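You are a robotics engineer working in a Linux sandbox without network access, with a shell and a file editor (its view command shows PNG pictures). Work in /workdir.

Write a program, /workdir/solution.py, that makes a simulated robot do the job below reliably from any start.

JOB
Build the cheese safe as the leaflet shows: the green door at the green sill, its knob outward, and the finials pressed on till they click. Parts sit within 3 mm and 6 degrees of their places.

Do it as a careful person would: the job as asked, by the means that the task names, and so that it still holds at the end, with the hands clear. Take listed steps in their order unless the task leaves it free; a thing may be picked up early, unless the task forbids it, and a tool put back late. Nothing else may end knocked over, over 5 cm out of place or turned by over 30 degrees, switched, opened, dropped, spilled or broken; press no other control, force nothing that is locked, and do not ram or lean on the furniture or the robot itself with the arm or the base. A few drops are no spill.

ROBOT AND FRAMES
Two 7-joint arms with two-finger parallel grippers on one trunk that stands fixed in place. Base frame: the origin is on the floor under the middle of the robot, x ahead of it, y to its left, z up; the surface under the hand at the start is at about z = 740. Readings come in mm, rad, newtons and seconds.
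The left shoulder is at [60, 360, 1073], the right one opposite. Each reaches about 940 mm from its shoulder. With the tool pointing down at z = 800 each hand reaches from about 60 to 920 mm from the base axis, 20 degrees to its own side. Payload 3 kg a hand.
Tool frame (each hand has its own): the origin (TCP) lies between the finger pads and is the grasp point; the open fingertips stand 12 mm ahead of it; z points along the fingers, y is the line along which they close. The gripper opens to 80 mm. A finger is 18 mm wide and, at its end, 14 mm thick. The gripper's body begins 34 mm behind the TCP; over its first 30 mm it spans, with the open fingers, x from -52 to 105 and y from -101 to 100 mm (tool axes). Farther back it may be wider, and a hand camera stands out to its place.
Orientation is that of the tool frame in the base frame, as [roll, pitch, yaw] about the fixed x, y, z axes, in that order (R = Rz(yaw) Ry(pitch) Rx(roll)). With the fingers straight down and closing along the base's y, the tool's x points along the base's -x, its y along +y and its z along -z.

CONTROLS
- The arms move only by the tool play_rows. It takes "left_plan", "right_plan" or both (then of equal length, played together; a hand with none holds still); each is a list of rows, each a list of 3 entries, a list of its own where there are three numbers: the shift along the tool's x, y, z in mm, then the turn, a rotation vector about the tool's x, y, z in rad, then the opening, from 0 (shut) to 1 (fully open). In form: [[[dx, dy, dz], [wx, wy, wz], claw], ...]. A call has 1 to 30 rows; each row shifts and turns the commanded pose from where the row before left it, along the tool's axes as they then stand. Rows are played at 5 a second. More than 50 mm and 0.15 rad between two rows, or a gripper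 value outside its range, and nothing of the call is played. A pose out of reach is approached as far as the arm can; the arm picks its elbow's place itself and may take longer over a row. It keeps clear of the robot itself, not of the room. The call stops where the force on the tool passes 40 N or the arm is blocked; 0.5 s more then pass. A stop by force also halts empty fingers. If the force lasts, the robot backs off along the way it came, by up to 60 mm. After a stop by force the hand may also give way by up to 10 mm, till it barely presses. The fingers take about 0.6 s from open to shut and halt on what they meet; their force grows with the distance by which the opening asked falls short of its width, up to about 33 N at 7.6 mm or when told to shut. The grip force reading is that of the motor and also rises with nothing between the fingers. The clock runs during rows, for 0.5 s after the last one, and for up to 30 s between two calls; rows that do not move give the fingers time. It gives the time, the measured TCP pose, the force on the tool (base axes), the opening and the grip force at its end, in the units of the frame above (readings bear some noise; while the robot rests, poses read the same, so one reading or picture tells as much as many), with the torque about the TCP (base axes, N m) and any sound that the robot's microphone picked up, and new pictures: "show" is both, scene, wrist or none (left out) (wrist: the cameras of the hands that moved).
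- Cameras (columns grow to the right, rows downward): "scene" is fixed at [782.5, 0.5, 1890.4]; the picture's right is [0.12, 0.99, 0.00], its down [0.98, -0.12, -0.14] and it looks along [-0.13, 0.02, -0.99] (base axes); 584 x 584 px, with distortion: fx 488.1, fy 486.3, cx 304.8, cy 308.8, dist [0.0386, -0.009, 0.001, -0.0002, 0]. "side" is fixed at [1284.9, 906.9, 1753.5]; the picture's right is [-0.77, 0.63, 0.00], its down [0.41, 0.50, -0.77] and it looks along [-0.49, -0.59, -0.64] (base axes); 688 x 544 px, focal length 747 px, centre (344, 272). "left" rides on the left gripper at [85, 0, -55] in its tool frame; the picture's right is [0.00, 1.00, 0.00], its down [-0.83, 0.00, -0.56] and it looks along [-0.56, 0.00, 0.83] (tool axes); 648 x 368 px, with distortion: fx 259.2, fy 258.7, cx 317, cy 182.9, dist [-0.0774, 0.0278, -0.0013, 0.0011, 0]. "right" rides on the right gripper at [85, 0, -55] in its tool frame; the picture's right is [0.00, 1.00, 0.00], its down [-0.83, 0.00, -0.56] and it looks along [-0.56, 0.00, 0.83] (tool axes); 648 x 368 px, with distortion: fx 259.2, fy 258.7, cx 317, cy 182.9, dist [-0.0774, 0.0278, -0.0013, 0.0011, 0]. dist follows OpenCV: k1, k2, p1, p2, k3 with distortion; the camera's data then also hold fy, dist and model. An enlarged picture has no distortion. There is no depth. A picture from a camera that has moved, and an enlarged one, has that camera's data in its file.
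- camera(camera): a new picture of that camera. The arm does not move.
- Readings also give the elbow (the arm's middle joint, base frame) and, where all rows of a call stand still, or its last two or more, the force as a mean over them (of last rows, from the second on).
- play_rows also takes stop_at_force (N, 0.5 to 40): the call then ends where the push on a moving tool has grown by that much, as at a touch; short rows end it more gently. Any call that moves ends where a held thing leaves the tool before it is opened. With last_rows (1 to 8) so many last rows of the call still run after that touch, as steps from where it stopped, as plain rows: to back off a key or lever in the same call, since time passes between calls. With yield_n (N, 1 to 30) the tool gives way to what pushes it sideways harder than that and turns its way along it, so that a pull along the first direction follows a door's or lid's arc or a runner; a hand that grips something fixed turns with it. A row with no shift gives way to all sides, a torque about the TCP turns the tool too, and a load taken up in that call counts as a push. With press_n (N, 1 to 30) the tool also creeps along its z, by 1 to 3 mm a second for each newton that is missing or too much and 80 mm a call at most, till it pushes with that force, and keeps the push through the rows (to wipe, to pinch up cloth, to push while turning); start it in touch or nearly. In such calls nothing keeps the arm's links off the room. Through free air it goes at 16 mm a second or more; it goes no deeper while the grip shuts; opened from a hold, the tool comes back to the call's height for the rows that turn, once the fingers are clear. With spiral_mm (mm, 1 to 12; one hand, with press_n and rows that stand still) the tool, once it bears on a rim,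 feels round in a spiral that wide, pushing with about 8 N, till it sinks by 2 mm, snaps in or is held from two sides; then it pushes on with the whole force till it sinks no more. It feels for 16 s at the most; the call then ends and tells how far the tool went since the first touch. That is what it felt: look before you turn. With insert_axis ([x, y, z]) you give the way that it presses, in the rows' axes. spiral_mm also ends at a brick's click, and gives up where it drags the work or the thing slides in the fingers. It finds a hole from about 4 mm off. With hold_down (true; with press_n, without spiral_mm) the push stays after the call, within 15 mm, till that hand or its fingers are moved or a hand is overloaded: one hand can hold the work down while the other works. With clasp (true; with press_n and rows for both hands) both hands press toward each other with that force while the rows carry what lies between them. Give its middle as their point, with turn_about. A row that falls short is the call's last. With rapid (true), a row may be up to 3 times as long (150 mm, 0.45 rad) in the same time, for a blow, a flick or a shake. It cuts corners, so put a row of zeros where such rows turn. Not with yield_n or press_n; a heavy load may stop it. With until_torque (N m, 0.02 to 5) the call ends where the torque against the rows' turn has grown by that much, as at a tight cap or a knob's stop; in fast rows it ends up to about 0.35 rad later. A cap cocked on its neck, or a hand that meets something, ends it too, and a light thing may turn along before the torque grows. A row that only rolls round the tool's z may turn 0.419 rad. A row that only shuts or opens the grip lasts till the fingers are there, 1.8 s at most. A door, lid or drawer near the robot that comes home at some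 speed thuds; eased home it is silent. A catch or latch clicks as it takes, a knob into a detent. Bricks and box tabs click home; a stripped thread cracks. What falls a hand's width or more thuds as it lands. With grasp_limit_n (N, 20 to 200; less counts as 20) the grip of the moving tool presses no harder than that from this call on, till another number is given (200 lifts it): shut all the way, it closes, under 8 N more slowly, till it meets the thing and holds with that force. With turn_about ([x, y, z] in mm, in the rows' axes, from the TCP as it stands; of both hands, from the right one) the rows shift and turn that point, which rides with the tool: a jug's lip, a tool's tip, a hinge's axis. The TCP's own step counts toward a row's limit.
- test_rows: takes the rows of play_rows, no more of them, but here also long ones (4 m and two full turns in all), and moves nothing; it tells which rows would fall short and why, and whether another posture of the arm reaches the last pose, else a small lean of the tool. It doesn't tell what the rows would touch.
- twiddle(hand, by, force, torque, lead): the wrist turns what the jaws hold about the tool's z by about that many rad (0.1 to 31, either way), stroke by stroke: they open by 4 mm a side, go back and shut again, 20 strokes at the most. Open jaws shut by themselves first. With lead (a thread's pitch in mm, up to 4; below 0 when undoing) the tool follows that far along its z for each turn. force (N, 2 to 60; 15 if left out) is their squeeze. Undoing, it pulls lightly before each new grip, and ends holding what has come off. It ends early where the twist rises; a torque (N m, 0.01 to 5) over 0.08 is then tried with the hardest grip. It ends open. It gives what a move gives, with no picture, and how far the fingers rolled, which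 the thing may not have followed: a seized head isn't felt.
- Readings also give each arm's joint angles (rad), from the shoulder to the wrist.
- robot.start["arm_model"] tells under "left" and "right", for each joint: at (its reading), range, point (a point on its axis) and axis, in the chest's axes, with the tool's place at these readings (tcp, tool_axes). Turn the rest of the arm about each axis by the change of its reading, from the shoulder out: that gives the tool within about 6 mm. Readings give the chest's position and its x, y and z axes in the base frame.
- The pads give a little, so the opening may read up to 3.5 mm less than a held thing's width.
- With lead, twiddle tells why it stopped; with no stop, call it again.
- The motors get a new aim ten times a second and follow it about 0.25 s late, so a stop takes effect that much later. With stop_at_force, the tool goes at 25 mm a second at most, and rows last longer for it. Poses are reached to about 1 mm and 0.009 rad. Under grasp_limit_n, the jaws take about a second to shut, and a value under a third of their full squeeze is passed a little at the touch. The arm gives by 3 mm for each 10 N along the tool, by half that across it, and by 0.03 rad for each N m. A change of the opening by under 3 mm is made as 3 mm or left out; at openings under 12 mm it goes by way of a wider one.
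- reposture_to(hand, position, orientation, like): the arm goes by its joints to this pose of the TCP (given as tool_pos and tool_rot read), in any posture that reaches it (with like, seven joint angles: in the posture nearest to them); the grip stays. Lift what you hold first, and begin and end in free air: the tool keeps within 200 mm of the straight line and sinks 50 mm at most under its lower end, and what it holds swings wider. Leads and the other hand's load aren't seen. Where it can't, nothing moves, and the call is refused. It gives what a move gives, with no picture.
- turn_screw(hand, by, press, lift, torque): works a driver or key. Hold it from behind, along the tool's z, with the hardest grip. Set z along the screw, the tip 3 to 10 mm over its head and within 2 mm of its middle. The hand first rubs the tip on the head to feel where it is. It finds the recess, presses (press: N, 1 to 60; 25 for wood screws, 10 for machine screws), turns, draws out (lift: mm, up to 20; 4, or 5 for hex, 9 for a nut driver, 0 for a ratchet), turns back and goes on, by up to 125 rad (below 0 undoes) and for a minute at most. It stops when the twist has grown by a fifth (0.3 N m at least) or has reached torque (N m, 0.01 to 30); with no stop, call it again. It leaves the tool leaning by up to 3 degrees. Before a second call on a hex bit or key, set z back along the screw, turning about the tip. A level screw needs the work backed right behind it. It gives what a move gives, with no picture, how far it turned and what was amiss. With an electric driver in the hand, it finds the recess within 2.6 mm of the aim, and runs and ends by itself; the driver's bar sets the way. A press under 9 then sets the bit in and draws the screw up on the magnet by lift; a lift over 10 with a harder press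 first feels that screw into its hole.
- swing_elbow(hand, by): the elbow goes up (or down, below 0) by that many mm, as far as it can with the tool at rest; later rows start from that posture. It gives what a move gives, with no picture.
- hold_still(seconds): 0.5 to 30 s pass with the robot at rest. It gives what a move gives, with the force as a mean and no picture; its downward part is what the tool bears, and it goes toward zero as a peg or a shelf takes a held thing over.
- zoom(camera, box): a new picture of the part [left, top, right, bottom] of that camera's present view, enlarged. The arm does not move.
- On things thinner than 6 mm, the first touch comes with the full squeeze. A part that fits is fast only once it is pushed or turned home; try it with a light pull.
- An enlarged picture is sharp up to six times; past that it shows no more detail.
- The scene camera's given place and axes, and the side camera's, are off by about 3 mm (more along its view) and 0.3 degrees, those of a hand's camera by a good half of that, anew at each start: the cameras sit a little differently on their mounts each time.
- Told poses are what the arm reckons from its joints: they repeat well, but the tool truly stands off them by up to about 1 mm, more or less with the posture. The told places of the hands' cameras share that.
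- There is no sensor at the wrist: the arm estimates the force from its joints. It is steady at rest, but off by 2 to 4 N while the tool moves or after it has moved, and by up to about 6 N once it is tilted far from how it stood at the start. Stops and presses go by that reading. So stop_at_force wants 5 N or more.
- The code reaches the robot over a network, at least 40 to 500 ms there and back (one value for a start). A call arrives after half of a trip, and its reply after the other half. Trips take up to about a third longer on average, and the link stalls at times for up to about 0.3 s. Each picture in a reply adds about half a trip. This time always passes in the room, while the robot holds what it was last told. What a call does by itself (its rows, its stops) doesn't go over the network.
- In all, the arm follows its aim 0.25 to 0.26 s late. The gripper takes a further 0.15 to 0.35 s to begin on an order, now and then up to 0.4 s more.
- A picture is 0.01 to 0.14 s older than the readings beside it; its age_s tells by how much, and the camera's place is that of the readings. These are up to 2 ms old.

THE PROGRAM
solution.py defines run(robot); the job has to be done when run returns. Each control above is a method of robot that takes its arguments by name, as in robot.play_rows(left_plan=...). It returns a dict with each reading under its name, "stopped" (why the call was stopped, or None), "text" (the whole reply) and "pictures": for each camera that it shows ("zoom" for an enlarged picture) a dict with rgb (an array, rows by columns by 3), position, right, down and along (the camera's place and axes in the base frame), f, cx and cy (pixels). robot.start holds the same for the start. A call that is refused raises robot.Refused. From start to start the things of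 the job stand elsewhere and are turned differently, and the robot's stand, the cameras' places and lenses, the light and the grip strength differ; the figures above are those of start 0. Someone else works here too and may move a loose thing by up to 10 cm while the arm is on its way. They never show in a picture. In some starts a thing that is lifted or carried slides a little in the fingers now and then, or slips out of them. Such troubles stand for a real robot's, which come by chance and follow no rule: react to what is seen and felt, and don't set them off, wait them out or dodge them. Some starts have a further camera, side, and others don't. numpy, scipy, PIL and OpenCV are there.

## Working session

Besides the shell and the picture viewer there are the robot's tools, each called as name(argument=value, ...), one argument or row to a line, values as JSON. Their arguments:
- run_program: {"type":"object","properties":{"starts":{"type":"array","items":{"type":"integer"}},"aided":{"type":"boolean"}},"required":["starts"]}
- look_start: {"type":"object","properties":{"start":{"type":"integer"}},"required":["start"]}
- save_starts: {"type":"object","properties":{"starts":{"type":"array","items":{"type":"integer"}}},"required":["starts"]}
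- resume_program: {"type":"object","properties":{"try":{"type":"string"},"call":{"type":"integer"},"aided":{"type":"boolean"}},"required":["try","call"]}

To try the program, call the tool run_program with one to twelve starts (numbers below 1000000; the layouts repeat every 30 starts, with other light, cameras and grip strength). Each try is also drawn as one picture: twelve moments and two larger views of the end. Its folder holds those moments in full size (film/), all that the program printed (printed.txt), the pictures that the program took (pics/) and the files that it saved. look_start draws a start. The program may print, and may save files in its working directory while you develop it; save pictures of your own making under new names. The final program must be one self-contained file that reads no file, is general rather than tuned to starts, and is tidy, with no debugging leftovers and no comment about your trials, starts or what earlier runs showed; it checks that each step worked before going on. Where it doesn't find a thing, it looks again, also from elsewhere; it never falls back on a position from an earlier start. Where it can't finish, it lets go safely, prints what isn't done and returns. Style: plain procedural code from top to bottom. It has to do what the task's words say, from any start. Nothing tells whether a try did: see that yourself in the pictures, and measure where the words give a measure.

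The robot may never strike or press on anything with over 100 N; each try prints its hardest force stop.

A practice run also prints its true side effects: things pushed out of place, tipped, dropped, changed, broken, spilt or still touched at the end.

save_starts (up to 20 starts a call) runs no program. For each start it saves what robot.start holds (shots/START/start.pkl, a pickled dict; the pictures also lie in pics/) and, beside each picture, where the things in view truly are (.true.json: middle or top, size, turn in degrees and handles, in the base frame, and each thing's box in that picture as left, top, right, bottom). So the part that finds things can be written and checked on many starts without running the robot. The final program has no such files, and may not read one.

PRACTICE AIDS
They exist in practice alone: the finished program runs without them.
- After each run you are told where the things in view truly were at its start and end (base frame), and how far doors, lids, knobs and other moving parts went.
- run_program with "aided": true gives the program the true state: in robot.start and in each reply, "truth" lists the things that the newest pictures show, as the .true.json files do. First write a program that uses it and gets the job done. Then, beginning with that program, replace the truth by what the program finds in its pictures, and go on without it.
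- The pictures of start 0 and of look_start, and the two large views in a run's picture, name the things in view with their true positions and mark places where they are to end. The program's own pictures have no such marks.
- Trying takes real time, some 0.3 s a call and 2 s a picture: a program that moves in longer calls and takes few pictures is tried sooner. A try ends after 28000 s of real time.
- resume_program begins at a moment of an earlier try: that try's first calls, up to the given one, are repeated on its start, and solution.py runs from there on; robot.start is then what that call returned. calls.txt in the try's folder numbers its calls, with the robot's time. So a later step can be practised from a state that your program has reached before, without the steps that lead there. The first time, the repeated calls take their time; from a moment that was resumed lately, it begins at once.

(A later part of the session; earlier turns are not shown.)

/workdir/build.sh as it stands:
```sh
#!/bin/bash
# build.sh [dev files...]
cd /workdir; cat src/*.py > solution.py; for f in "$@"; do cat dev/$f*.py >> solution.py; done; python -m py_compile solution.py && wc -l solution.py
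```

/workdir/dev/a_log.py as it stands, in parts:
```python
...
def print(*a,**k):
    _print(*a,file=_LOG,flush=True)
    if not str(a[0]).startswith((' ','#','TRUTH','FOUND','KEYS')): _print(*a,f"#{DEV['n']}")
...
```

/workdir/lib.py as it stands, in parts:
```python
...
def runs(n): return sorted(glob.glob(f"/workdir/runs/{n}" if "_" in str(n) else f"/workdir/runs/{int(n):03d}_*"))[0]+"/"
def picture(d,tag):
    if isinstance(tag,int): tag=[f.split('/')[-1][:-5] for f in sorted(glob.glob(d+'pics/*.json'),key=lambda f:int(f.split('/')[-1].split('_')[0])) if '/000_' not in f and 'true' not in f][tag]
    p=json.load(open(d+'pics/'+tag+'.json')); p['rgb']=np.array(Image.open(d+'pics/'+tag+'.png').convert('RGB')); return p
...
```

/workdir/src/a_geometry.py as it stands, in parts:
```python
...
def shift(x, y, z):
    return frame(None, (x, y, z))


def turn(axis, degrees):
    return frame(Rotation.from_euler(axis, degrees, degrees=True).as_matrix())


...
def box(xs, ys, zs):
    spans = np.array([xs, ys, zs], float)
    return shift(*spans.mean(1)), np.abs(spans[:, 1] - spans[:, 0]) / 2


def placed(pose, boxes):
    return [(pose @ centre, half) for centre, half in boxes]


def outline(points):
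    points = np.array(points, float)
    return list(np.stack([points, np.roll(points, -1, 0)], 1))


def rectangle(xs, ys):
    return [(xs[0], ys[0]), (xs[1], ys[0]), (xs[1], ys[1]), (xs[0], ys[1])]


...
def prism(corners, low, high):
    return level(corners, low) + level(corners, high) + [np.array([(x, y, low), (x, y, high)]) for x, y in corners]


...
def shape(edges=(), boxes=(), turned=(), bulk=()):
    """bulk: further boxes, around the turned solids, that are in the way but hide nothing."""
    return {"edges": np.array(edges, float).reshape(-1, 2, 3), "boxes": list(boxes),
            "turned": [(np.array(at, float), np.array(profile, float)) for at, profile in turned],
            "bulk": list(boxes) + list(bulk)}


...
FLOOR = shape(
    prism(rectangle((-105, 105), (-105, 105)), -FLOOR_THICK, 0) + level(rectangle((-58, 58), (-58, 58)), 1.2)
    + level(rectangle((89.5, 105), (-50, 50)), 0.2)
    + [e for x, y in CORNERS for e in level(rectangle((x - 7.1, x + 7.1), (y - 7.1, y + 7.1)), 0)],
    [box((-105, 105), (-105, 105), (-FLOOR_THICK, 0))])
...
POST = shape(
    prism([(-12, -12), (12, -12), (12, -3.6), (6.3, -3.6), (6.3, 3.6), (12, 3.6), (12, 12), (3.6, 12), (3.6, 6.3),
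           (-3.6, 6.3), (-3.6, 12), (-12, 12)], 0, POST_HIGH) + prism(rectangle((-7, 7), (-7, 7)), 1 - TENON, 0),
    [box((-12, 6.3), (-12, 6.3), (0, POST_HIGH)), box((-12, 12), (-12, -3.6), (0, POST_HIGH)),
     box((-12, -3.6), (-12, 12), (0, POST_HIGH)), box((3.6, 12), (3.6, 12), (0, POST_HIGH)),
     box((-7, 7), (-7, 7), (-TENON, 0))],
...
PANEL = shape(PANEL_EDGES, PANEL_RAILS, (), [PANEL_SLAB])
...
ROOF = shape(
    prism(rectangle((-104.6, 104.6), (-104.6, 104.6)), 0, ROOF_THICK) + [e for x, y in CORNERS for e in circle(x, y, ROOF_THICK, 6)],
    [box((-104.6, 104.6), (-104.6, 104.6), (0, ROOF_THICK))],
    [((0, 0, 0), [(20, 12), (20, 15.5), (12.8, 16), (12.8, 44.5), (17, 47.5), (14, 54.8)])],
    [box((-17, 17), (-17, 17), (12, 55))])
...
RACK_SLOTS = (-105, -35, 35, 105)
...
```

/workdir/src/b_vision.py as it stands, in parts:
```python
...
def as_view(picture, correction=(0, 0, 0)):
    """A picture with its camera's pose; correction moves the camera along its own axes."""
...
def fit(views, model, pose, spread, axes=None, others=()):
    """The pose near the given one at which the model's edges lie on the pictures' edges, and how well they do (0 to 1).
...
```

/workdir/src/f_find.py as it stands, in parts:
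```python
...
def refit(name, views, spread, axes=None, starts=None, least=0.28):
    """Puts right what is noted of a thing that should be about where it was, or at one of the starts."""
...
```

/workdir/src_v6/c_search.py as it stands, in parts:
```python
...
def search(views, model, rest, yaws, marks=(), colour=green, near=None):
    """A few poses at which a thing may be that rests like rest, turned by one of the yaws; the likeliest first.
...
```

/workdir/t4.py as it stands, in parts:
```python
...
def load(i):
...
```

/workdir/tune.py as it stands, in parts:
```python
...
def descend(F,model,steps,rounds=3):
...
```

View /workdir/pics/a.png

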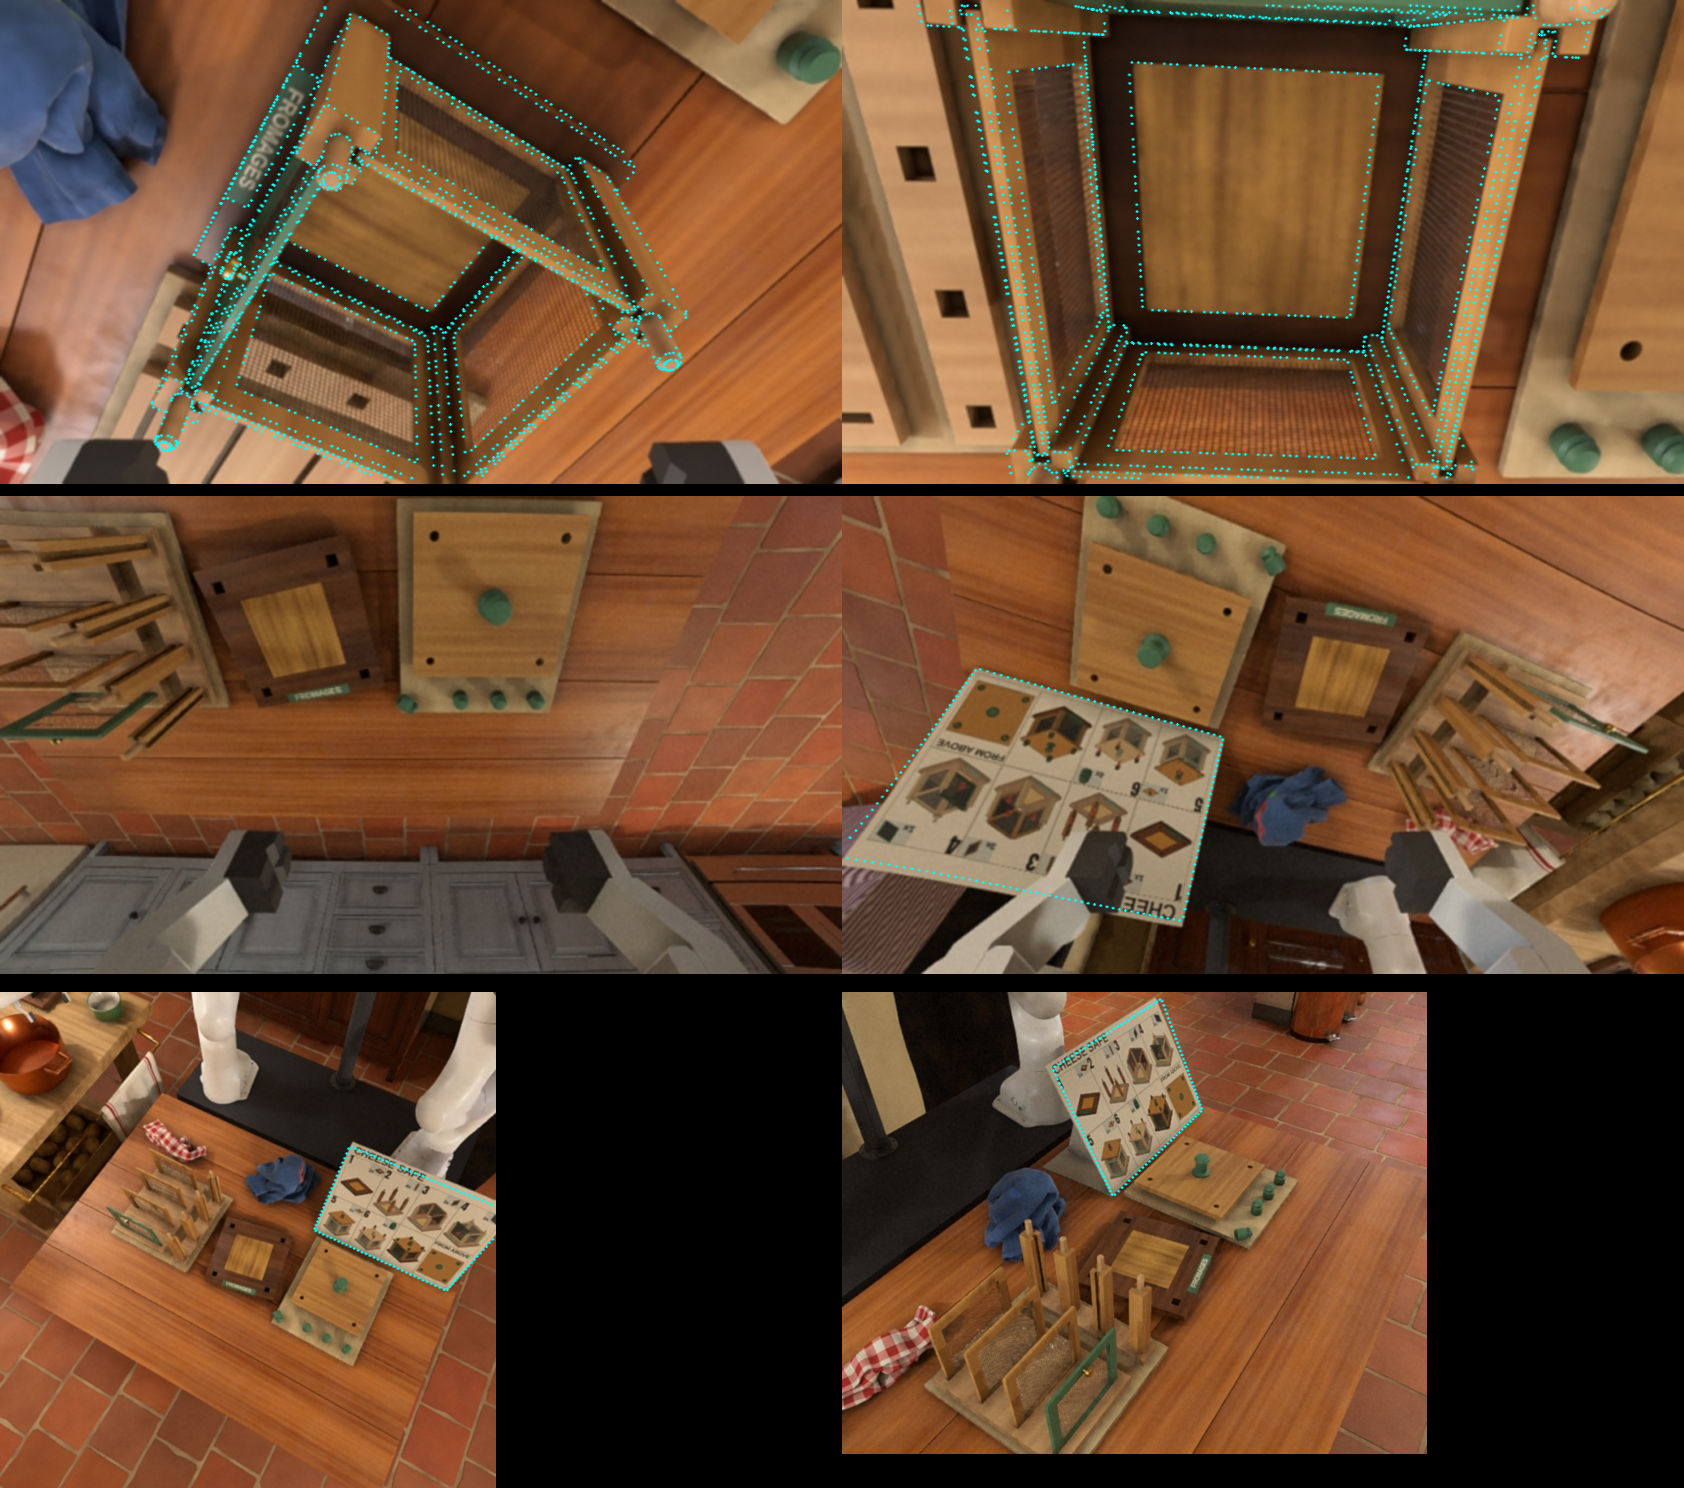

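```bash
cd /workdir && cat > t48.py <<'EOF'
from lib import *
import lib,re
def leaf(w,l,x0=96,sl=134/264): return shape(outline([(x0, -w, 1), (x0, w, 1), (x0-sl*l, w, l+1), (x0-sl*l, -w, l+1)]))
for n,T in (('032_start14',shift(302,372,740)@turn('z',1)),('032_start12',shift(300,215,740)),('032_start10',shift(354,363,740)@turn('z',-2)),('031_start2',shift(398,369,740)@turn('z',-1))):
    d=runs(n); views=[as_view(picture(d,k)) for k in range(2,7)]
    print(n,[(l,round(fit(views,leaf(210,l),T,(6,6,3,0,0,3))[1],2)) for l in (256,264,270,274,278,282,286,290)])
    j=json.load(open(f'shots/{n.split("start")[1]}/pics/000_scene.true.json')); print([x for x in (j if isinstance(j,list) else j['things']) if 'leaflet' in x['name']])
EOF
python t48.py; grep -n "find\|Taking" runs/032_start14/log.txt | head -8
```

```text
032_start14 [(256, 0.37), (264, 0.38), (270, 0.41), (274, 0.35), (278, 0.37), (282, 0.34), (286, 0.36), (290, 0.36)]
[]
032_start12 [(256, 0.42), (264, 0.44), (270, 0.45), (274, 0.42), (278, 0.44), (282, 0.36), (286, 0.4), (290, 0.33)]
[{'name': 'leaflet', 'centre': [300.0, 215.0, 873.0], 'size': [420.0, 193.0, 265.0], 'yaw': 90.0, 'tilt': 0, 'foot_top_z': [740.0, 1005.0], 'box': [258, 407, 419, 620]}]
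032_start10 [(256, 0.31), (264, 0.33), (270, 0.35), (274, 0.37), (278, 0.29), (282, 0.32), (286, 0.31), (290, 0.31)]
[{'name': 'leaflet', 'centre': [354.0, 363.0, 873.0], 'size': [420.0, 193.0, 265.0], 'yaw': 88.0, 'tilt': 0, 'foot_top_z': [740.0, 1005.0], 'box': [273, 391, 458, 619]}]
031_start2 [(256, 0.37), (264, 0.39), (270, 0.4), (274, 0.45), (278, 0.44), (282, 0.3), (286, 0.28), (290, 0.31)]
[{'name': 'leaflet', 'centre': [398.0, 369.0, 873.0], 'size': [420.0, 193.0, 265.0], 'yaw': 89.0, 'tilt': 0, 'foot_top_z': [740.0, 1005.0], 'box': [390, 255, 617, 578]}]
5:    find floor (0.38, 1.0)
6:    find roof (0.39, 1.0)
7:    find rack (0.34, 0.67)
8:    find board (0.43, '')
9:    find leaflet None
10:Taking stock again: the leaflet was not found
15:    find floor (0.4, 1.0)
20:    find roof (0.41, 0.97)
```

```bash
cd /workdir && cat > t48.py <<'EOF'
from tune import *
F=[]
for n,T in (('032_start14',shift(302,372,740)@turn('z',1)),('032_start12',shift(300,215,740)),('032_start10',shift(354,363,740)@turn('z',-2)),('031_start2',shift(398,369,740)@turn('z',-1)),('031_start0',shift(350,365,740)),('031_start3',shift(406,346,740))):
    d=runs(n); F.append(dict(views=[as_view(picture(d,k)) for k in range(2,7)],result=T,spread=(6,6,3,0,0,3),axes=None,others=()))
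def leaf(w=210,x0=96,z0=1,x1=-38,z1=265): return shape(outline([(x0, -w, z0), (x0, w, z0), (x1, w, z1), (x1, -w, z1)]))
for x1 in (-30,-38,-44,-50,-56,-62):
    print(x1,[round(float(np.mean([fit(f['views'],leaf(x1=x1,z1=z1),f['result'],(4,4,1,0,0,2))[1] for f in F])),2) for z1 in (260,265,270,275,280)])
descend(F,leaf,dict(w=1,x0=1.5,z0=1.5,x1=1.5,z1=1.5))
EOF
python t48.py
```

```text
-30 [0.32, 0.32, 0.32, 0.32, 0.32]
-38 [0.33, 0.35, 0.3, 0.34, 0.32]
-44 [0.34, 0.33, 0.37, 0.36, 0.31]
-50 [0.39, 0.37, 0.37, 0.34, 0.34]
-56 [0.36, 0.44, 0.38, 0.32, 0.33]
-62 [0.38, 0.37, 0.34, 0.36, 0.35]
6 0.31706583978616737
  w 211 0.34
  x0 97.5 0.343
  z0 2.5 0.346
  x1 -36.5 0.35
  w 210 0.358
  x1 -38.0 0.362
  z1 263.5 0.366
  x0 99.0 0.369
  z0 4.0 0.371
  x1 -39.5 0.375
  x1 -41.0 0.377
  z1 262.0 0.393
{'w': 210, 'x0': 99.0, 'z0': 4.0, 'x1': -41.0, 'z1': 262.0} 0.39293281536545316
```

```bash
cd /workdir && sed -i -e '/^for x1 in/,+1d' -e 's/x0=96,z0=1,x1=-38,z1=265/x0=98,z0=3,x1=-56,z1=265/' t48.py && python t48.py | tail -4
```

```text
  x0 96.5 0.537
  z0 4.5 0.546
  z0 3.0 0.548
{'w': 212, 'x0': 96.5, 'z0': 3.0, 'x1': -56, 'z1': 265} 0.5480818465985484
```

```bash
cd /workdir && cat > e2.py <<'EOF'
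from ed import F
a=F('src/a_geometry.py')
a('outline([(96, -210, 1), (96, 210, 1), (-38, 210, 265), (-38, -210, 265)])','outline([(96.5, -211, 3), (96.5, 211, 3), (-56, 211, 265), (-56, -211, 265)])')
f=F('src/f_find.py')
f('(96 - 134 * k, y, 264 * k)','(96 - 152 * k, y, 264 * k)')
f('refit(name, views, (5, 5, 2, 0, 0, 2.5))','refit(name, views, (5, 5, 2, 0, 0, 2.5), least=0.22)')
EOF
python e2.py; cat > t49.py <<'EOF'
from tune import *
import re
F=[];k=sys.argv[1]
for n in ['032_start%d'%s for s in (7,8,9,10,11,12)]:
    d=runs(n); l=[x for x in open(d+'log.txt') if x.startswith('FOUND')][0]
    def P(name):
        m=re.search(name+r' \[(.*?)\] y(\S+)',l); return shift(*eval(m.group(1)))@turn('z',float(m.group(2)))
    R=P('rack'); oth=[b for x in RACK_SLOTS for b in placed(R@shift(x,100,26),POST['bulk'])+placed(R@shift(x,-40,12),PANEL['bulk'])]+placed(P('roof'),ROOF['bulk'])+placed(P('floor'),FLOOR['bulk'])
    F.append(dict(views=[as_view(picture(d,k)) for k in range(2,6)],result=P(k),spread=(6,6,3,0,0,3),axes=None,others=oth))
def rack(a=140,b=135,b2=135,th=12,c=125,c2=125,p0=80,p1=120,ph=26,q0=-125,q1=45,qh=28):
    return shape(prism(rectangle((-a, a), (-b2, b)), 0, th) + prism(rectangle((-c, c), (p0, p1)), th, ph)
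    + prism(rectangle((-c2, c2), (q0, q1)), th, qh),[box((-a, a), (-b2, b), (0, th)), box((-c, c), (p0, p1), (0, ph)), box((-c2, c2), (q0, q1), (0, qh))])
def board(a=150,b=125,th=12): return shape(prism(rectangle((-a, a), (-b, b)), 0, th), [box((-a, a), (-b, b), (0, th))])
if k=='rack': descend(F,rack,dict(a=1,b=1,b2=1,th=1,c=1,c2=1,p0=1.5,p1=1.5,ph=1,q0=1.5,q1=1.5,qh=1),2)
else: descend(F,board,dict(a=1,b=1,th=1))
EOF
export OMP_NUM_THREADS=1; python t49.py rack > /tmp/o1 & python t49.py board > /tmp/o2; wait; cat /tmp/o1 /tmp/o2
```

```text
6 0.3622877296824705
  a 141 0.39
  b 136 0.401
  b2 136 0.415
  b2 137 0.422
  c 126 0.424
  q0 -126.5 0.429
  q1 46.5 0.436
  qh 27 0.442
  b 135 0.448
  th 11 0.455
  ph 25 0.458
  qh 26 0.462
{'a': 141, 'b': 135, 'b2': 137, 'th': 11, 'c': 126, 'c2': 125, 'p0': 80, 'p1': 120, 'ph': 25, 'q0': -126.5, 'q1': 46.5, 'qh': 26} 0.46169966811536023
6 0.35219425604051785
  a 151 0.379
  b 126 0.384
  th 11 0.415
  b 125 0.419
  th 12 0.421
  th 11 0.426
  th 10 0.431
{'a': 151, 'b': 125, 'th': 10} 0.43067550849077446
```

```bash
cd /workdir && ./build.sh a c
```

```text
2065 solution.py
```

run_program(
  starts=[15,16,17,19,20,21,22],
  aided=true,
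)

```text
start 15: the program ran to its end; ended at 898 s after 451 calls; force stops 0; side effects: none; picture: runs/033_start15/film.png
truly, at the start (base frame, mm): cheese safe floor middle [545.0, -34.0, 752.0], turned 89.0 degrees; grooved post middle [675.0, -195.0, 844.0], turned 90.0 degrees; grooved post middle [605.0, -195.0, 844.0], turned 180.0 degrees; grooved post middle [535.0, -195.0, 844.0], turned 90.0 degrees; grooved post middle [465.0, -195.0, 844.0], turned 0.0 degrees; gauze door middle [681.0, -335.0, 821.0], turned 90.0 degrees; gauze panel middle [605.0, -335.0, 821.0], turned 90.0 degrees; gauze panel middle [535.0, -335.0, 821.0], turned 90.0 degrees; gauze panel middle [465.0, -335.0, 821.0], turned 90.0 degrees; cheese safe roof middle [540.0, 255.0, 789.0], turned 90.0 degrees; wooden finial middle [679.0, 130.0, 764.0], turned -146.0 degrees; wooden finial middle [688.0, 225.0, 768.0], turned 90.0 degrees; wooden finial middle [689.0, 279.0, 764.0], turned 16.0 degrees; wooden finial middle [688.0, 345.0, 768.0], turned 90.0 degrees; panel board middle [570.0, -295.0, 754.0], turned 90.0 degrees; roof board middle [570.0, 255.0, 751.0], turned 90.0 degrees
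truly, at the end (base frame, mm): cheese safe floor middle [546.0, -32.0, 752.0], turned 90.0 degrees; grooved post middle [626.0, 48.0, 842.0], turned 180.0 degrees; grooved post middle [625.0, -113.0, 842.0], turned 90.0 degrees; grooved post middle [465.0, 48.0, 842.0], turned -90.0 degrees; grooved post middle [465.0, -112.0, 842.0], turned -2.0 degrees; gauze door middle [631.0, -33.0, 833.0], turned 89.0 degrees; gauze panel middle [546.0, 48.0, 833.0], turned 0.0 degrees; gauze panel middle [466.0, -32.0, 833.0], turned 90.0 degrees; gauze panel middle [545.0, -113.0, 833.0], turned 0.0 degrees; cheese safe roof middle [546.0, -33.0, 932.0], turned 90.0 degrees; wooden finial middle [625.0, -113.0, 933.0], turned 104.0 degrees; wooden finial middle [465.0, -112.0, 933.0], turned 100.0 degrees; wooden finial middle [465.0, 48.0, 933.0], turned 110.0 degrees; wooden finial middle [626.0, 48.0, 933.0], turned 90.0 degrees; copper jam pan middle [370.0, -910.0, 905.0], turned 90.0 degrees; checked napkin middle [352.0, -434.0, 765.0], its own corners [[330.0, -432.0, 752.0], [331.0, -319.0, 744.0], [350.0, -547.0, 772.0], [317.0, -495.0, 740.0]], 19% lying open
Taking stock again: the door is not where it was #218
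The cheese safe is built. #451
calls 451 sim 897.9 real 1008 #451

start 16: the program ran to its end; ended at 1251 s after 608 calls; force stops 0; side effects: none; picture: runs/033_start16/film.png
truly, at the start (base frame, mm): cheese safe floor middle [705.0, -62.0, 752.0], turned 98.0 degrees; grooved post middle [775.0, -245.0, 844.0], turned 90.0 degrees; grooved post middle [705.0, -245.0, 844.0], turned 180.0 degrees; grooved post middle [635.0, -245.0, 844.0], turned 90.0 degrees; grooved post middle [565.0, -245.0, 844.0], turned 0.0 degrees; gauze door middle [781.0, -385.0, 821.0], turned 90.0 degrees; gauze panel middle [705.0, -385.0, 821.0], turned 90.0 degrees; gauze panel middle [635.0, -385.0, 821.0], turned 90.0 degrees; gauze panel middle [565.0, -385.0, 821.0], turned 90.0 degrees; cheese safe roof middle [640.0, 205.0, 789.0], turned 90.0 degrees; wooden finial middle [788.0, 115.0, 768.0], turned 90.0 degrees; wooden finial middle [788.0, 175.0, 768.0], turned 90.0 degrees; wooden finial middle [788.0, 235.0, 768.0], turned 90.0 degrees; wooden finial middle [789.0, 311.0, 764.0], turned -11.0 degrees; roof board middle [670.0, 205.0, 751.0], turned 90.0 degrees; leaflet middle [405.0, 226.0, 873.0], turned 89.0 degrees
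truly, at the end (base frame, mm): cheese safe floor middle [643.0, -68.0, 752.0], turned 90.0 degrees; grooved post middle [563.0, 11.0, 842.0], turned -90.0 degrees; grooved post middle [724.0, -148.0, 842.0], turned 90.0 degrees; grooved post middle [722.0, 12.0, 842.0], turned -180.0 degrees; grooved post middle [564.0, -149.0, 842.0], turned 1.0 degrees; gauze door middle [781.0, -385.0, 821.0], turned 90.0 degrees; gauze panel middle [643.0, 12.0, 833.0], turned 0.0 degrees; gauze panel middle [645.0, -148.0, 833.0], turned 1.0 degrees; gauze panel middle [456.0, -303.0, 743.0], turned 88.0 degrees; cheese safe roof middle [640.0, 205.0, 789.0], turned 90.0 degrees; wooden finial middle [788.0, 115.0, 768.0], turned 90.0 degrees; wooden finial middle [788.0, 175.0, 768.0], turned 90.0 degrees; wooden finial middle [788.0, 235.0, 768.0], turned 90.0 degrees; wooden finial middle [789.0, 311.0, 764.0], turned -11.0 degrees; checked napkin middle [452.0, -484.0, 764.0], its own corners [[430.0, -482.0, 752.0], [431.0, -366.0, 740.0], [450.0, -598.0, 771.0], [417.0, -545.0, 740.0]], 19% lying open; copper jam pan middle [470.0, -960.0, 905.0], turned 90.0 degrees
SLID post #56 s0.79 d[4.7, -0.4, 15.5] r[-0.1, 0.2, -0.0] #56
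Taking stock again: the right hand did not get where it should: stopped in row 6 (right hand): the held thing left the tool; the commanded pose is now the measured one #73
Taking stock again: the post 4 slipped out of the fingers #74
Taking stock again: the post 4 slipped out of the fingers #232
SLID panel #390 s0.30 d[-5.2, 0.9, -1.6] r[-0.4, 10.7, 0.0] #390
Taking stock again: the panel 1 is not where it was #409
Taking stock again: the panel 1 is not where it was #415
Taking stock again: the panel 1 was not found #458
Taking stock again: the panel 1 was not found #493
Taking stock again: the panel 1 was not found #530
Taking stock again: the panel 1 was not found #565
Taking stock again: there is no way to take the next part #607
Not in place: panel 1, door, roof, finial 1, finial 2, finial 3, finial 4 #608
calls 608 sim 1251.1 real 1273 #608

start 17: the program ran to its end; ended at 883 s after 423 calls; force stops 0; side effects: none; picture: runs/033_start17/film.png
truly, at the start (base frame, mm): cheese safe floor middle [638.0, -10.0, 752.0], turned 0.0 degrees; grooved post middle [725.0, -195.0, 844.0], turned 90.0 degrees; grooved post middle [655.0, -195.0, 844.0], turned 180.0 degrees; grooved post middle [585.0, -195.0, 844.0], turned 90.0 degrees; grooved post middle [515.0, -195.0, 844.0], turned 0.0 degrees; gauze door middle [731.0, -335.0, 821.0], turned 90.0 degrees; gauze panel middle [655.0, -335.0, 821.0], turned 90.0 degrees; gauze panel middle [585.0, -335.0, 821.0], turned 90.0 degrees; gauze panel middle [515.0, -335.0, 821.0], turned 90.0 degrees; cheese safe roof middle [590.0, 255.0, 789.0], turned 90.0 degrees; wooden finial middle [731.0, 159.0, 764.0], turned 49.0 degrees; wooden finial middle [738.0, 225.0, 768.0], turned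 90.0 degrees; wooden finial middle [726.0, 293.0, 764.0], turned -151.0 degrees; wooden finial middle [738.0, 345.0, 768.0], turned 90.0 degrees; leaflet middle [346.0, 322.0, 873.0], turned 89.0 degrees; panel board middle [620.0, -295.0, 754.0], turned 90.0 degrees
truly, at the end (base frame, mm): cheese safe floor middle [616.0, -30.0, 752.0], turned 1.0 degrees; grooved post middle [697.0, -108.0, 842.0], turned 91.0 degrees; grooved post middle [535.0, 49.0, 842.0], turned -90.0 degrees; grooved post middle [696.0, 51.0, 842.0], turned -179.0 degrees; grooved post middle [537.0, -110.0, 842.0], turned 1.0 degrees; gauze door middle [617.0, -116.0, 833.0], turned 1.0 degrees; gauze panel middle [615.0, 51.0, 833.0], turned 1.0 degrees; gauze panel middle [697.0, -28.0, 833.0], turned 91.0 degrees; gauze panel middle [536.0, -31.0, 833.0], turned 91.0 degrees; cheese safe roof middle [616.0, -29.0, 932.0], turned 90.0 degrees; wooden finial middle [697.0, -108.0, 933.0], turned 107.0 degrees; wooden finial middle [537.0, -110.0, 933.0], turned 91.0 degrees; wooden finial middle [536.0, 49.0, 933.0], turned 103.0 degrees; wooden finial middle [696.0, 51.0, 933.0], turned 91.0 degrees; copper jam pan middle [420.0, -910.0, 905.0], turned 90.0 degrees; checked napkin middle [402.0, -434.0, 765.0], its own corners [[380.0, -432.0, 752.0], [381.0, -319.0, 744.0], [400.0, -547.0, 772.0], [367.0, -495.0, 740.0]], 19% lying open
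The cheese safe is built. #423
calls 423 sim 882.8 real 939 #423

start 19: the program ran to its end; ended at 754 s after 370 calls; force stops 1, the hardest at 40 N; side effects: none; picture: runs/033_start19/film.png
truly, at the start (base frame, mm): cheese safe floor middle [580.0, 39.0, 752.0], turned 82.0 degrees; grooved post middle [725.0, -145.0, 844.0], turned 90.0 degrees; grooved post middle [655.0, -145.0, 844.0], turned 180.0 degrees; grooved post middle [585.0, -145.0, 844.0], turned 90.0 degrees; grooved post middle [515.0, -145.0, 844.0], turned 0.0 degrees; gauze door middle [731.0, -285.0, 821.0], turned 90.0 degrees; gauze panel middle [655.0, -285.0, 821.0], turned 90.0 degrees; gauze panel middle [585.0, -285.0, 821.0], turned 90.0 degrees; gauze panel middle [515.0, -285.0, 821.0], turned 90.0 degrees; cheese safe roof middle [590.0, 305.0, 789.0], turned 90.0 degrees; wooden finial middle [738.0, 215.0, 768.0], turned 90.0 degrees; wooden finial middle [726.0, 271.0, 764.0], turned 3.0 degrees; wooden finial middle [738.0, 335.0, 768.0], turned 90.0 degrees; wooden finial middle [738.0, 395.0, 768.0], turned 90.0 degrees; leaflet middle [345.0, 344.0, 873.0], turned 91.0 degrees; panel board middle [620.0, -245.0, 754.0], turned 90.0 degrees
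truly, at the end (base frame, mm): cheese safe floor middle [580.0, 39.0, 752.0], turned 82.0 degrees; grooved post middle [511.0, 128.0, 842.0], turned -98.0 degrees; grooved post middle [649.0, -51.0, 842.0], turned 83.0 degrees; grooved post middle [670.0, 108.0, 842.0], turned 173.0 degrees; grooved post middle [490.0, -30.0, 842.0], turned -6.0 degrees; gauze door middle [665.0, 28.0, 833.0], turned 83.0 degrees; gauze panel middle [570.0, -41.0, 833.0], turned 173.0 degrees; gauze panel middle [500.0, 50.0, 833.0], turned 82.0 degrees; gauze panel middle [591.0, 118.0, 833.0], turned 172.0 degrees; cheese safe roof middle [581.0, 39.0, 932.0], turned 82.0 degrees; wooden finial middle [670.0, 108.0, 933.0], turned 83.0 degrees; wooden finial middle [490.0, -30.0, 933.0], turned 91.0 degrees; wooden finial middle [649.0, -51.0, 933.0], turned 83.0 degrees; wooden finial middle [511.0, 128.0, 933.0], turned 83.0 degrees; copper jam pan middle [420.0, -860.0, 905.0], turned 90.0 degrees; leaflet middle [345.0, 344.0, 873.0], turned 91.0 degrees
The cheese safe is built. #370
calls 370 sim 753.5 real 824 #370

start 20: the program ran to its end; ended at 996 s after 495 calls; force stops 0; side effects: none; picture: runs/033_start20/film.png
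truly, at the start (base frame, mm): cheese safe floor middle [696.0, 31.0, 752.0], turned 11.0 degrees; grooved post middle [725.0, -145.0, 844.0], turned 90.0 degrees; grooved post middle [655.0, -145.0, 844.0], turned 180.0 degrees; grooved post middle [585.0, -145.0, 844.0], turned 90.0 degrees; grooved post middle [515.0, -145.0, 844.0], turned 0.0 degrees; gauze door middle [731.0, -285.0, 821.0], turned 90.0 degrees; gauze panel middle [655.0, -285.0, 821.0], turned 90.0 degrees; gauze panel middle [585.0, -285.0, 821.0], turned 90.0 degrees; gauze panel middle [515.0, -285.0, 821.0], turned 90.0 degrees; cheese safe roof middle [595.0, 303.0, 789.0], turned 93.0 degrees; wooden finial middle [747.0, 221.0, 768.0], turned 93.0 degrees; wooden finial middle [744.0, 300.0, 764.0], turned 24.0 degrees; wooden finial middle [741.0, 341.0, 768.0], turned 93.0 degrees; wooden finial middle [738.0, 401.0, 768.0], turned 93.0 degrees; roof board middle [625.0, 305.0, 751.0], turned 93.0 degrees; panel board middle [620.0, -245.0, 754.0], turned 90.0 degrees
truly, at the end (base frame, mm): cheese safe floor middle [612.0, 28.0, 752.0], turned -2.0 degrees; grooved post middle [690.0, -55.0, 842.0], turned 89.0 degrees; grooved post middle [535.0, 110.0, 842.0], turned -92.0 degrees; grooved post middle [695.0, 105.0, 842.0], turned 178.0 degrees; grooved post middle [530.0, -50.0, 842.0], turned -1.0 degrees; gauze door middle [731.0, -285.0, 821.0], turned 90.0 degrees; gauze panel middle [663.0, -259.0, 830.0], turned 89.0 degrees; gauze panel middle [585.0, -285.0, 821.0], turned 90.0 degrees; gauze panel middle [515.0, -285.0, 821.0], turned 90.0 degrees; cheese safe roof middle [595.0, 303.0, 789.0], turned 93.0 degrees; wooden finial middle [747.0, 221.0, 768.0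], turned 93.0 degrees; wooden finial middle [744.0, 300.0, 764.0], turned 24.0 degrees; wooden finial middle [741.0, 341.0, 768.0], turned 93.0 degrees; wooden finial middle [738.0, 401.0, 768.0], turned 93.0 degrees; copper jam pan middle [420.0, -860.0, 905.0], turned 90.0 degrees; leaflet middle [352.0, 357.0, 873.0], turned 89.0 degrees
SLID panel #170 s0.28 d[8.6, -1.2, 3.6] r[-0.1, -0.4, 0.2] #170
SLID panel #176 s0.34 d[4.7, 0.2, 3.6] r[0.2, -0.6, -0.3] #176
Taking stock again: the panel 3 would not go in #245
SLID panel #251 s0.35 d[3.9, -0.7, 5.2] r[-0.2, 6.8, -0.3] #251
Taking stock again: the panel 3 is not where it was #291
Taking stock again: the panel 3 was not found #329
Taking stock again: the panel 3 is not where it was #374
Taking stock again: the panel 3 was not found #413
Taking stock again: the panel 1 is not where it was #455
Taking stock again: the panel 3 is not where it was #489
Not in place: panel 1, panel 2, panel 3, door, roof, finial 1, finial 2, finial 3, finial 4 #495
calls 495 sim 995.6 real 1008 #495

start 21: the program ran to its end; ended at 1243 s after 553 calls; force stops 0; side effects: none; picture: runs/033_start21/film.png
truly, at the start (base frame, mm): cheese safe floor middle [646.0, -110.0, 752.0], turned 97.0 degrees; grooved post middle [775.0, -295.0, 844.0], turned 90.0 degrees; grooved post middle [705.0, -295.0, 844.0], turned 180.0 degrees; grooved post middle [635.0, -295.0, 844.0], turned 90.0 degrees; grooved post middle [565.0, -295.0, 844.0], turned 0.0 degrees; gauze door middle [781.0, -435.0, 821.0], turned 90.0 degrees; gauze panel middle [705.0, -435.0, 821.0], turned 90.0 degrees; gauze panel middle [635.0, -435.0, 821.0], turned 90.0 degrees; gauze panel middle [565.0, -435.0, 821.0], turned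 90.0 degrees; cheese safe roof middle [646.0, 150.0, 789.0], turned 91.0 degrees; wooden finial middle [777.0, 82.0, 764.0], turned -29.0 degrees; wooden finial middle [794.0, 123.0, 768.0], turned 91.0 degrees; wooden finial middle [785.0, 174.0, 764.0], turned 62.0 degrees; wooden finial middle [792.0, 243.0, 768.0], turned 91.0 degrees; checked napkin middle [452.0, -534.0, 765.0], its own corners [[430.0, -532.0, 752.0], [431.0, -419.0, 744.0], [450.0, -647.0, 772.0], [417.0, -595.0, 740.0]], 19% lying open; red tea towel middle [338.0, -771.0, 686.0], its own corners [[197.0, -777.0, 538.0], [466.0, -784.0, 529.0], [476.0, -760.0, 603.0], [201.0, -761.0, 596.0]], 6% lying open
truly, at the end (base frame, mm): cheese safe floor middle [646.0, -110.0, 752.0], turned 97.0 degrees; grooved post middle [735.0, -180.0, 842.0], turned 98.0 degrees; grooved post middle [556.0, -41.0, 842.0], turned -83.0 degrees; grooved post middle [716.0, -21.0, 842.0], turned -173.0 degrees; grooved post middle [577.0, -200.0, 842.0], turned 6.0 degrees; gauze door middle [731.0, -100.0, 833.0], turned 97.0 degrees; gauze panel middle [657.0, -190.0, 833.0], turned 7.0 degrees; gauze panel middle [636.0, -31.0, 833.0], turned 7.0 degrees; gauze panel middle [567.0, -120.0, 833.0], turned 97.0 degrees; cheese safe roof middle [646.0, -110.0, 931.0], turned -173.0 degrees; wooden finial middle [735.0, -180.0, 933.0], turned 125.0 degrees; wooden finial middle [556.0, -41.0, 933.0], turned 90.0 degrees; wooden finial middle [577.0, -200.0, 933.0], turned 123.0 degrees; wooden finial middle [716.0, -21.0, 933.0], turned 129.0 degrees; checked napkin middle [452.0, -534.0, 765.0], its own corners [[430.0, -532.0, 752.0], [431.0, -419.0, 744.0], [450.0, -647.0, 772.0], [417.0, -595.0, 740.0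]], 19% lying open
Taking stock again: the finial 2 is not where it was #248
Taking stock again: the finial 3 is not where it was #290
Taking stock again: the finial 1 is not where it was #400
The cheese safe is built. #553
calls 553 sim 1243.0 real 1274 #553

start 22: the program ran to its end; ended at 754 s after 418 calls; force stops 1, the hardest at 40 N; side effects: none; picture: runs/033_start22/film.png
truly, at the start (base frame, mm): cheese safe floor middle [663.0, 35.0, 752.0], turned 104.0 degrees; grooved post middle [725.0, -145.0, 844.0], turned 90.0 degrees; grooved post middle [655.0, -145.0, 844.0], turned 180.0 degrees; grooved post middle [585.0, -145.0, 844.0], turned 90.0 degrees; grooved post middle [515.0, -145.0, 844.0], turned 0.0 degrees; gauze door middle [731.0, -285.0, 821.0], turned 90.0 degrees; gauze panel middle [655.0, -285.0, 821.0], turned 90.0 degrees; gauze panel middle [585.0, -285.0, 821.0], turned 90.0 degrees; gauze panel middle [515.0, -285.0, 821.0], turned 90.0 degrees; cheese safe roof middle [590.0, 305.0, 789.0], turned 90.0 degrees; wooden finial middle [738.0, 215.0, 768.0], turned 90.0 degrees; wooden finial middle [738.0, 275.0, 768.0], turned 90.0 degrees; wooden finial middle [748.0, 355.0, 764.0], turned 22.0 degrees; wooden finial middle [738.0, 395.0, 768.0], turned 90.0 degrees; leaflet middle [351.0, 350.0, 873.0], turned 89.0 degrees; roof board middle [620.0, 305.0, 751.0], turned 90.0 degrees
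truly, at the end (base frame, mm): cheese safe floor middle [610.0, 32.0, 752.0], turned 93.0 degrees; grooved post middle [693.0, -44.0, 842.0], turned 93.0 degrees; grooved post middle [526.0, 109.0, 842.0], turned -88.0 degrees; grooved post middle [686.0, 116.0, 842.0], turned -178.0 degrees; grooved post middle [533.0, -51.0, 842.0], turned 3.0 degrees; gauze door middle [696.0, 36.0, 833.0], turned 92.0 degrees; gauze panel middle [607.0, 112.0, 833.0], turned 3.0 degrees; gauze panel middle [614.0, -48.0, 833.0], turned 3.0 degrees; gauze panel middle [529.0, 28.0, 833.0], turned 92.0 degrees; cheese safe roof middle [610.0, 32.0, 931.0], turned 92.0 degrees; wooden finial middle [686.0, 116.0, 933.0], turned 92.0 degrees; wooden finial middle [526.0, 108.0, 933.0], turned 93.0 degrees; wooden finial middle [693.0, -44.0, 933.0], turned 111.0 degrees; wooden finial middle [533.0, -51.0, 933.0], turned 92.0 degrees; copper jam pan middle [420.0, -860.0, 905.0], turned 90.0 degrees; leaflet middle [351.0, 350.0, 873.0], turned 89.0 degrees
The cheese safe is built. #418
calls 418 sim 754.0 real 846 #418
```

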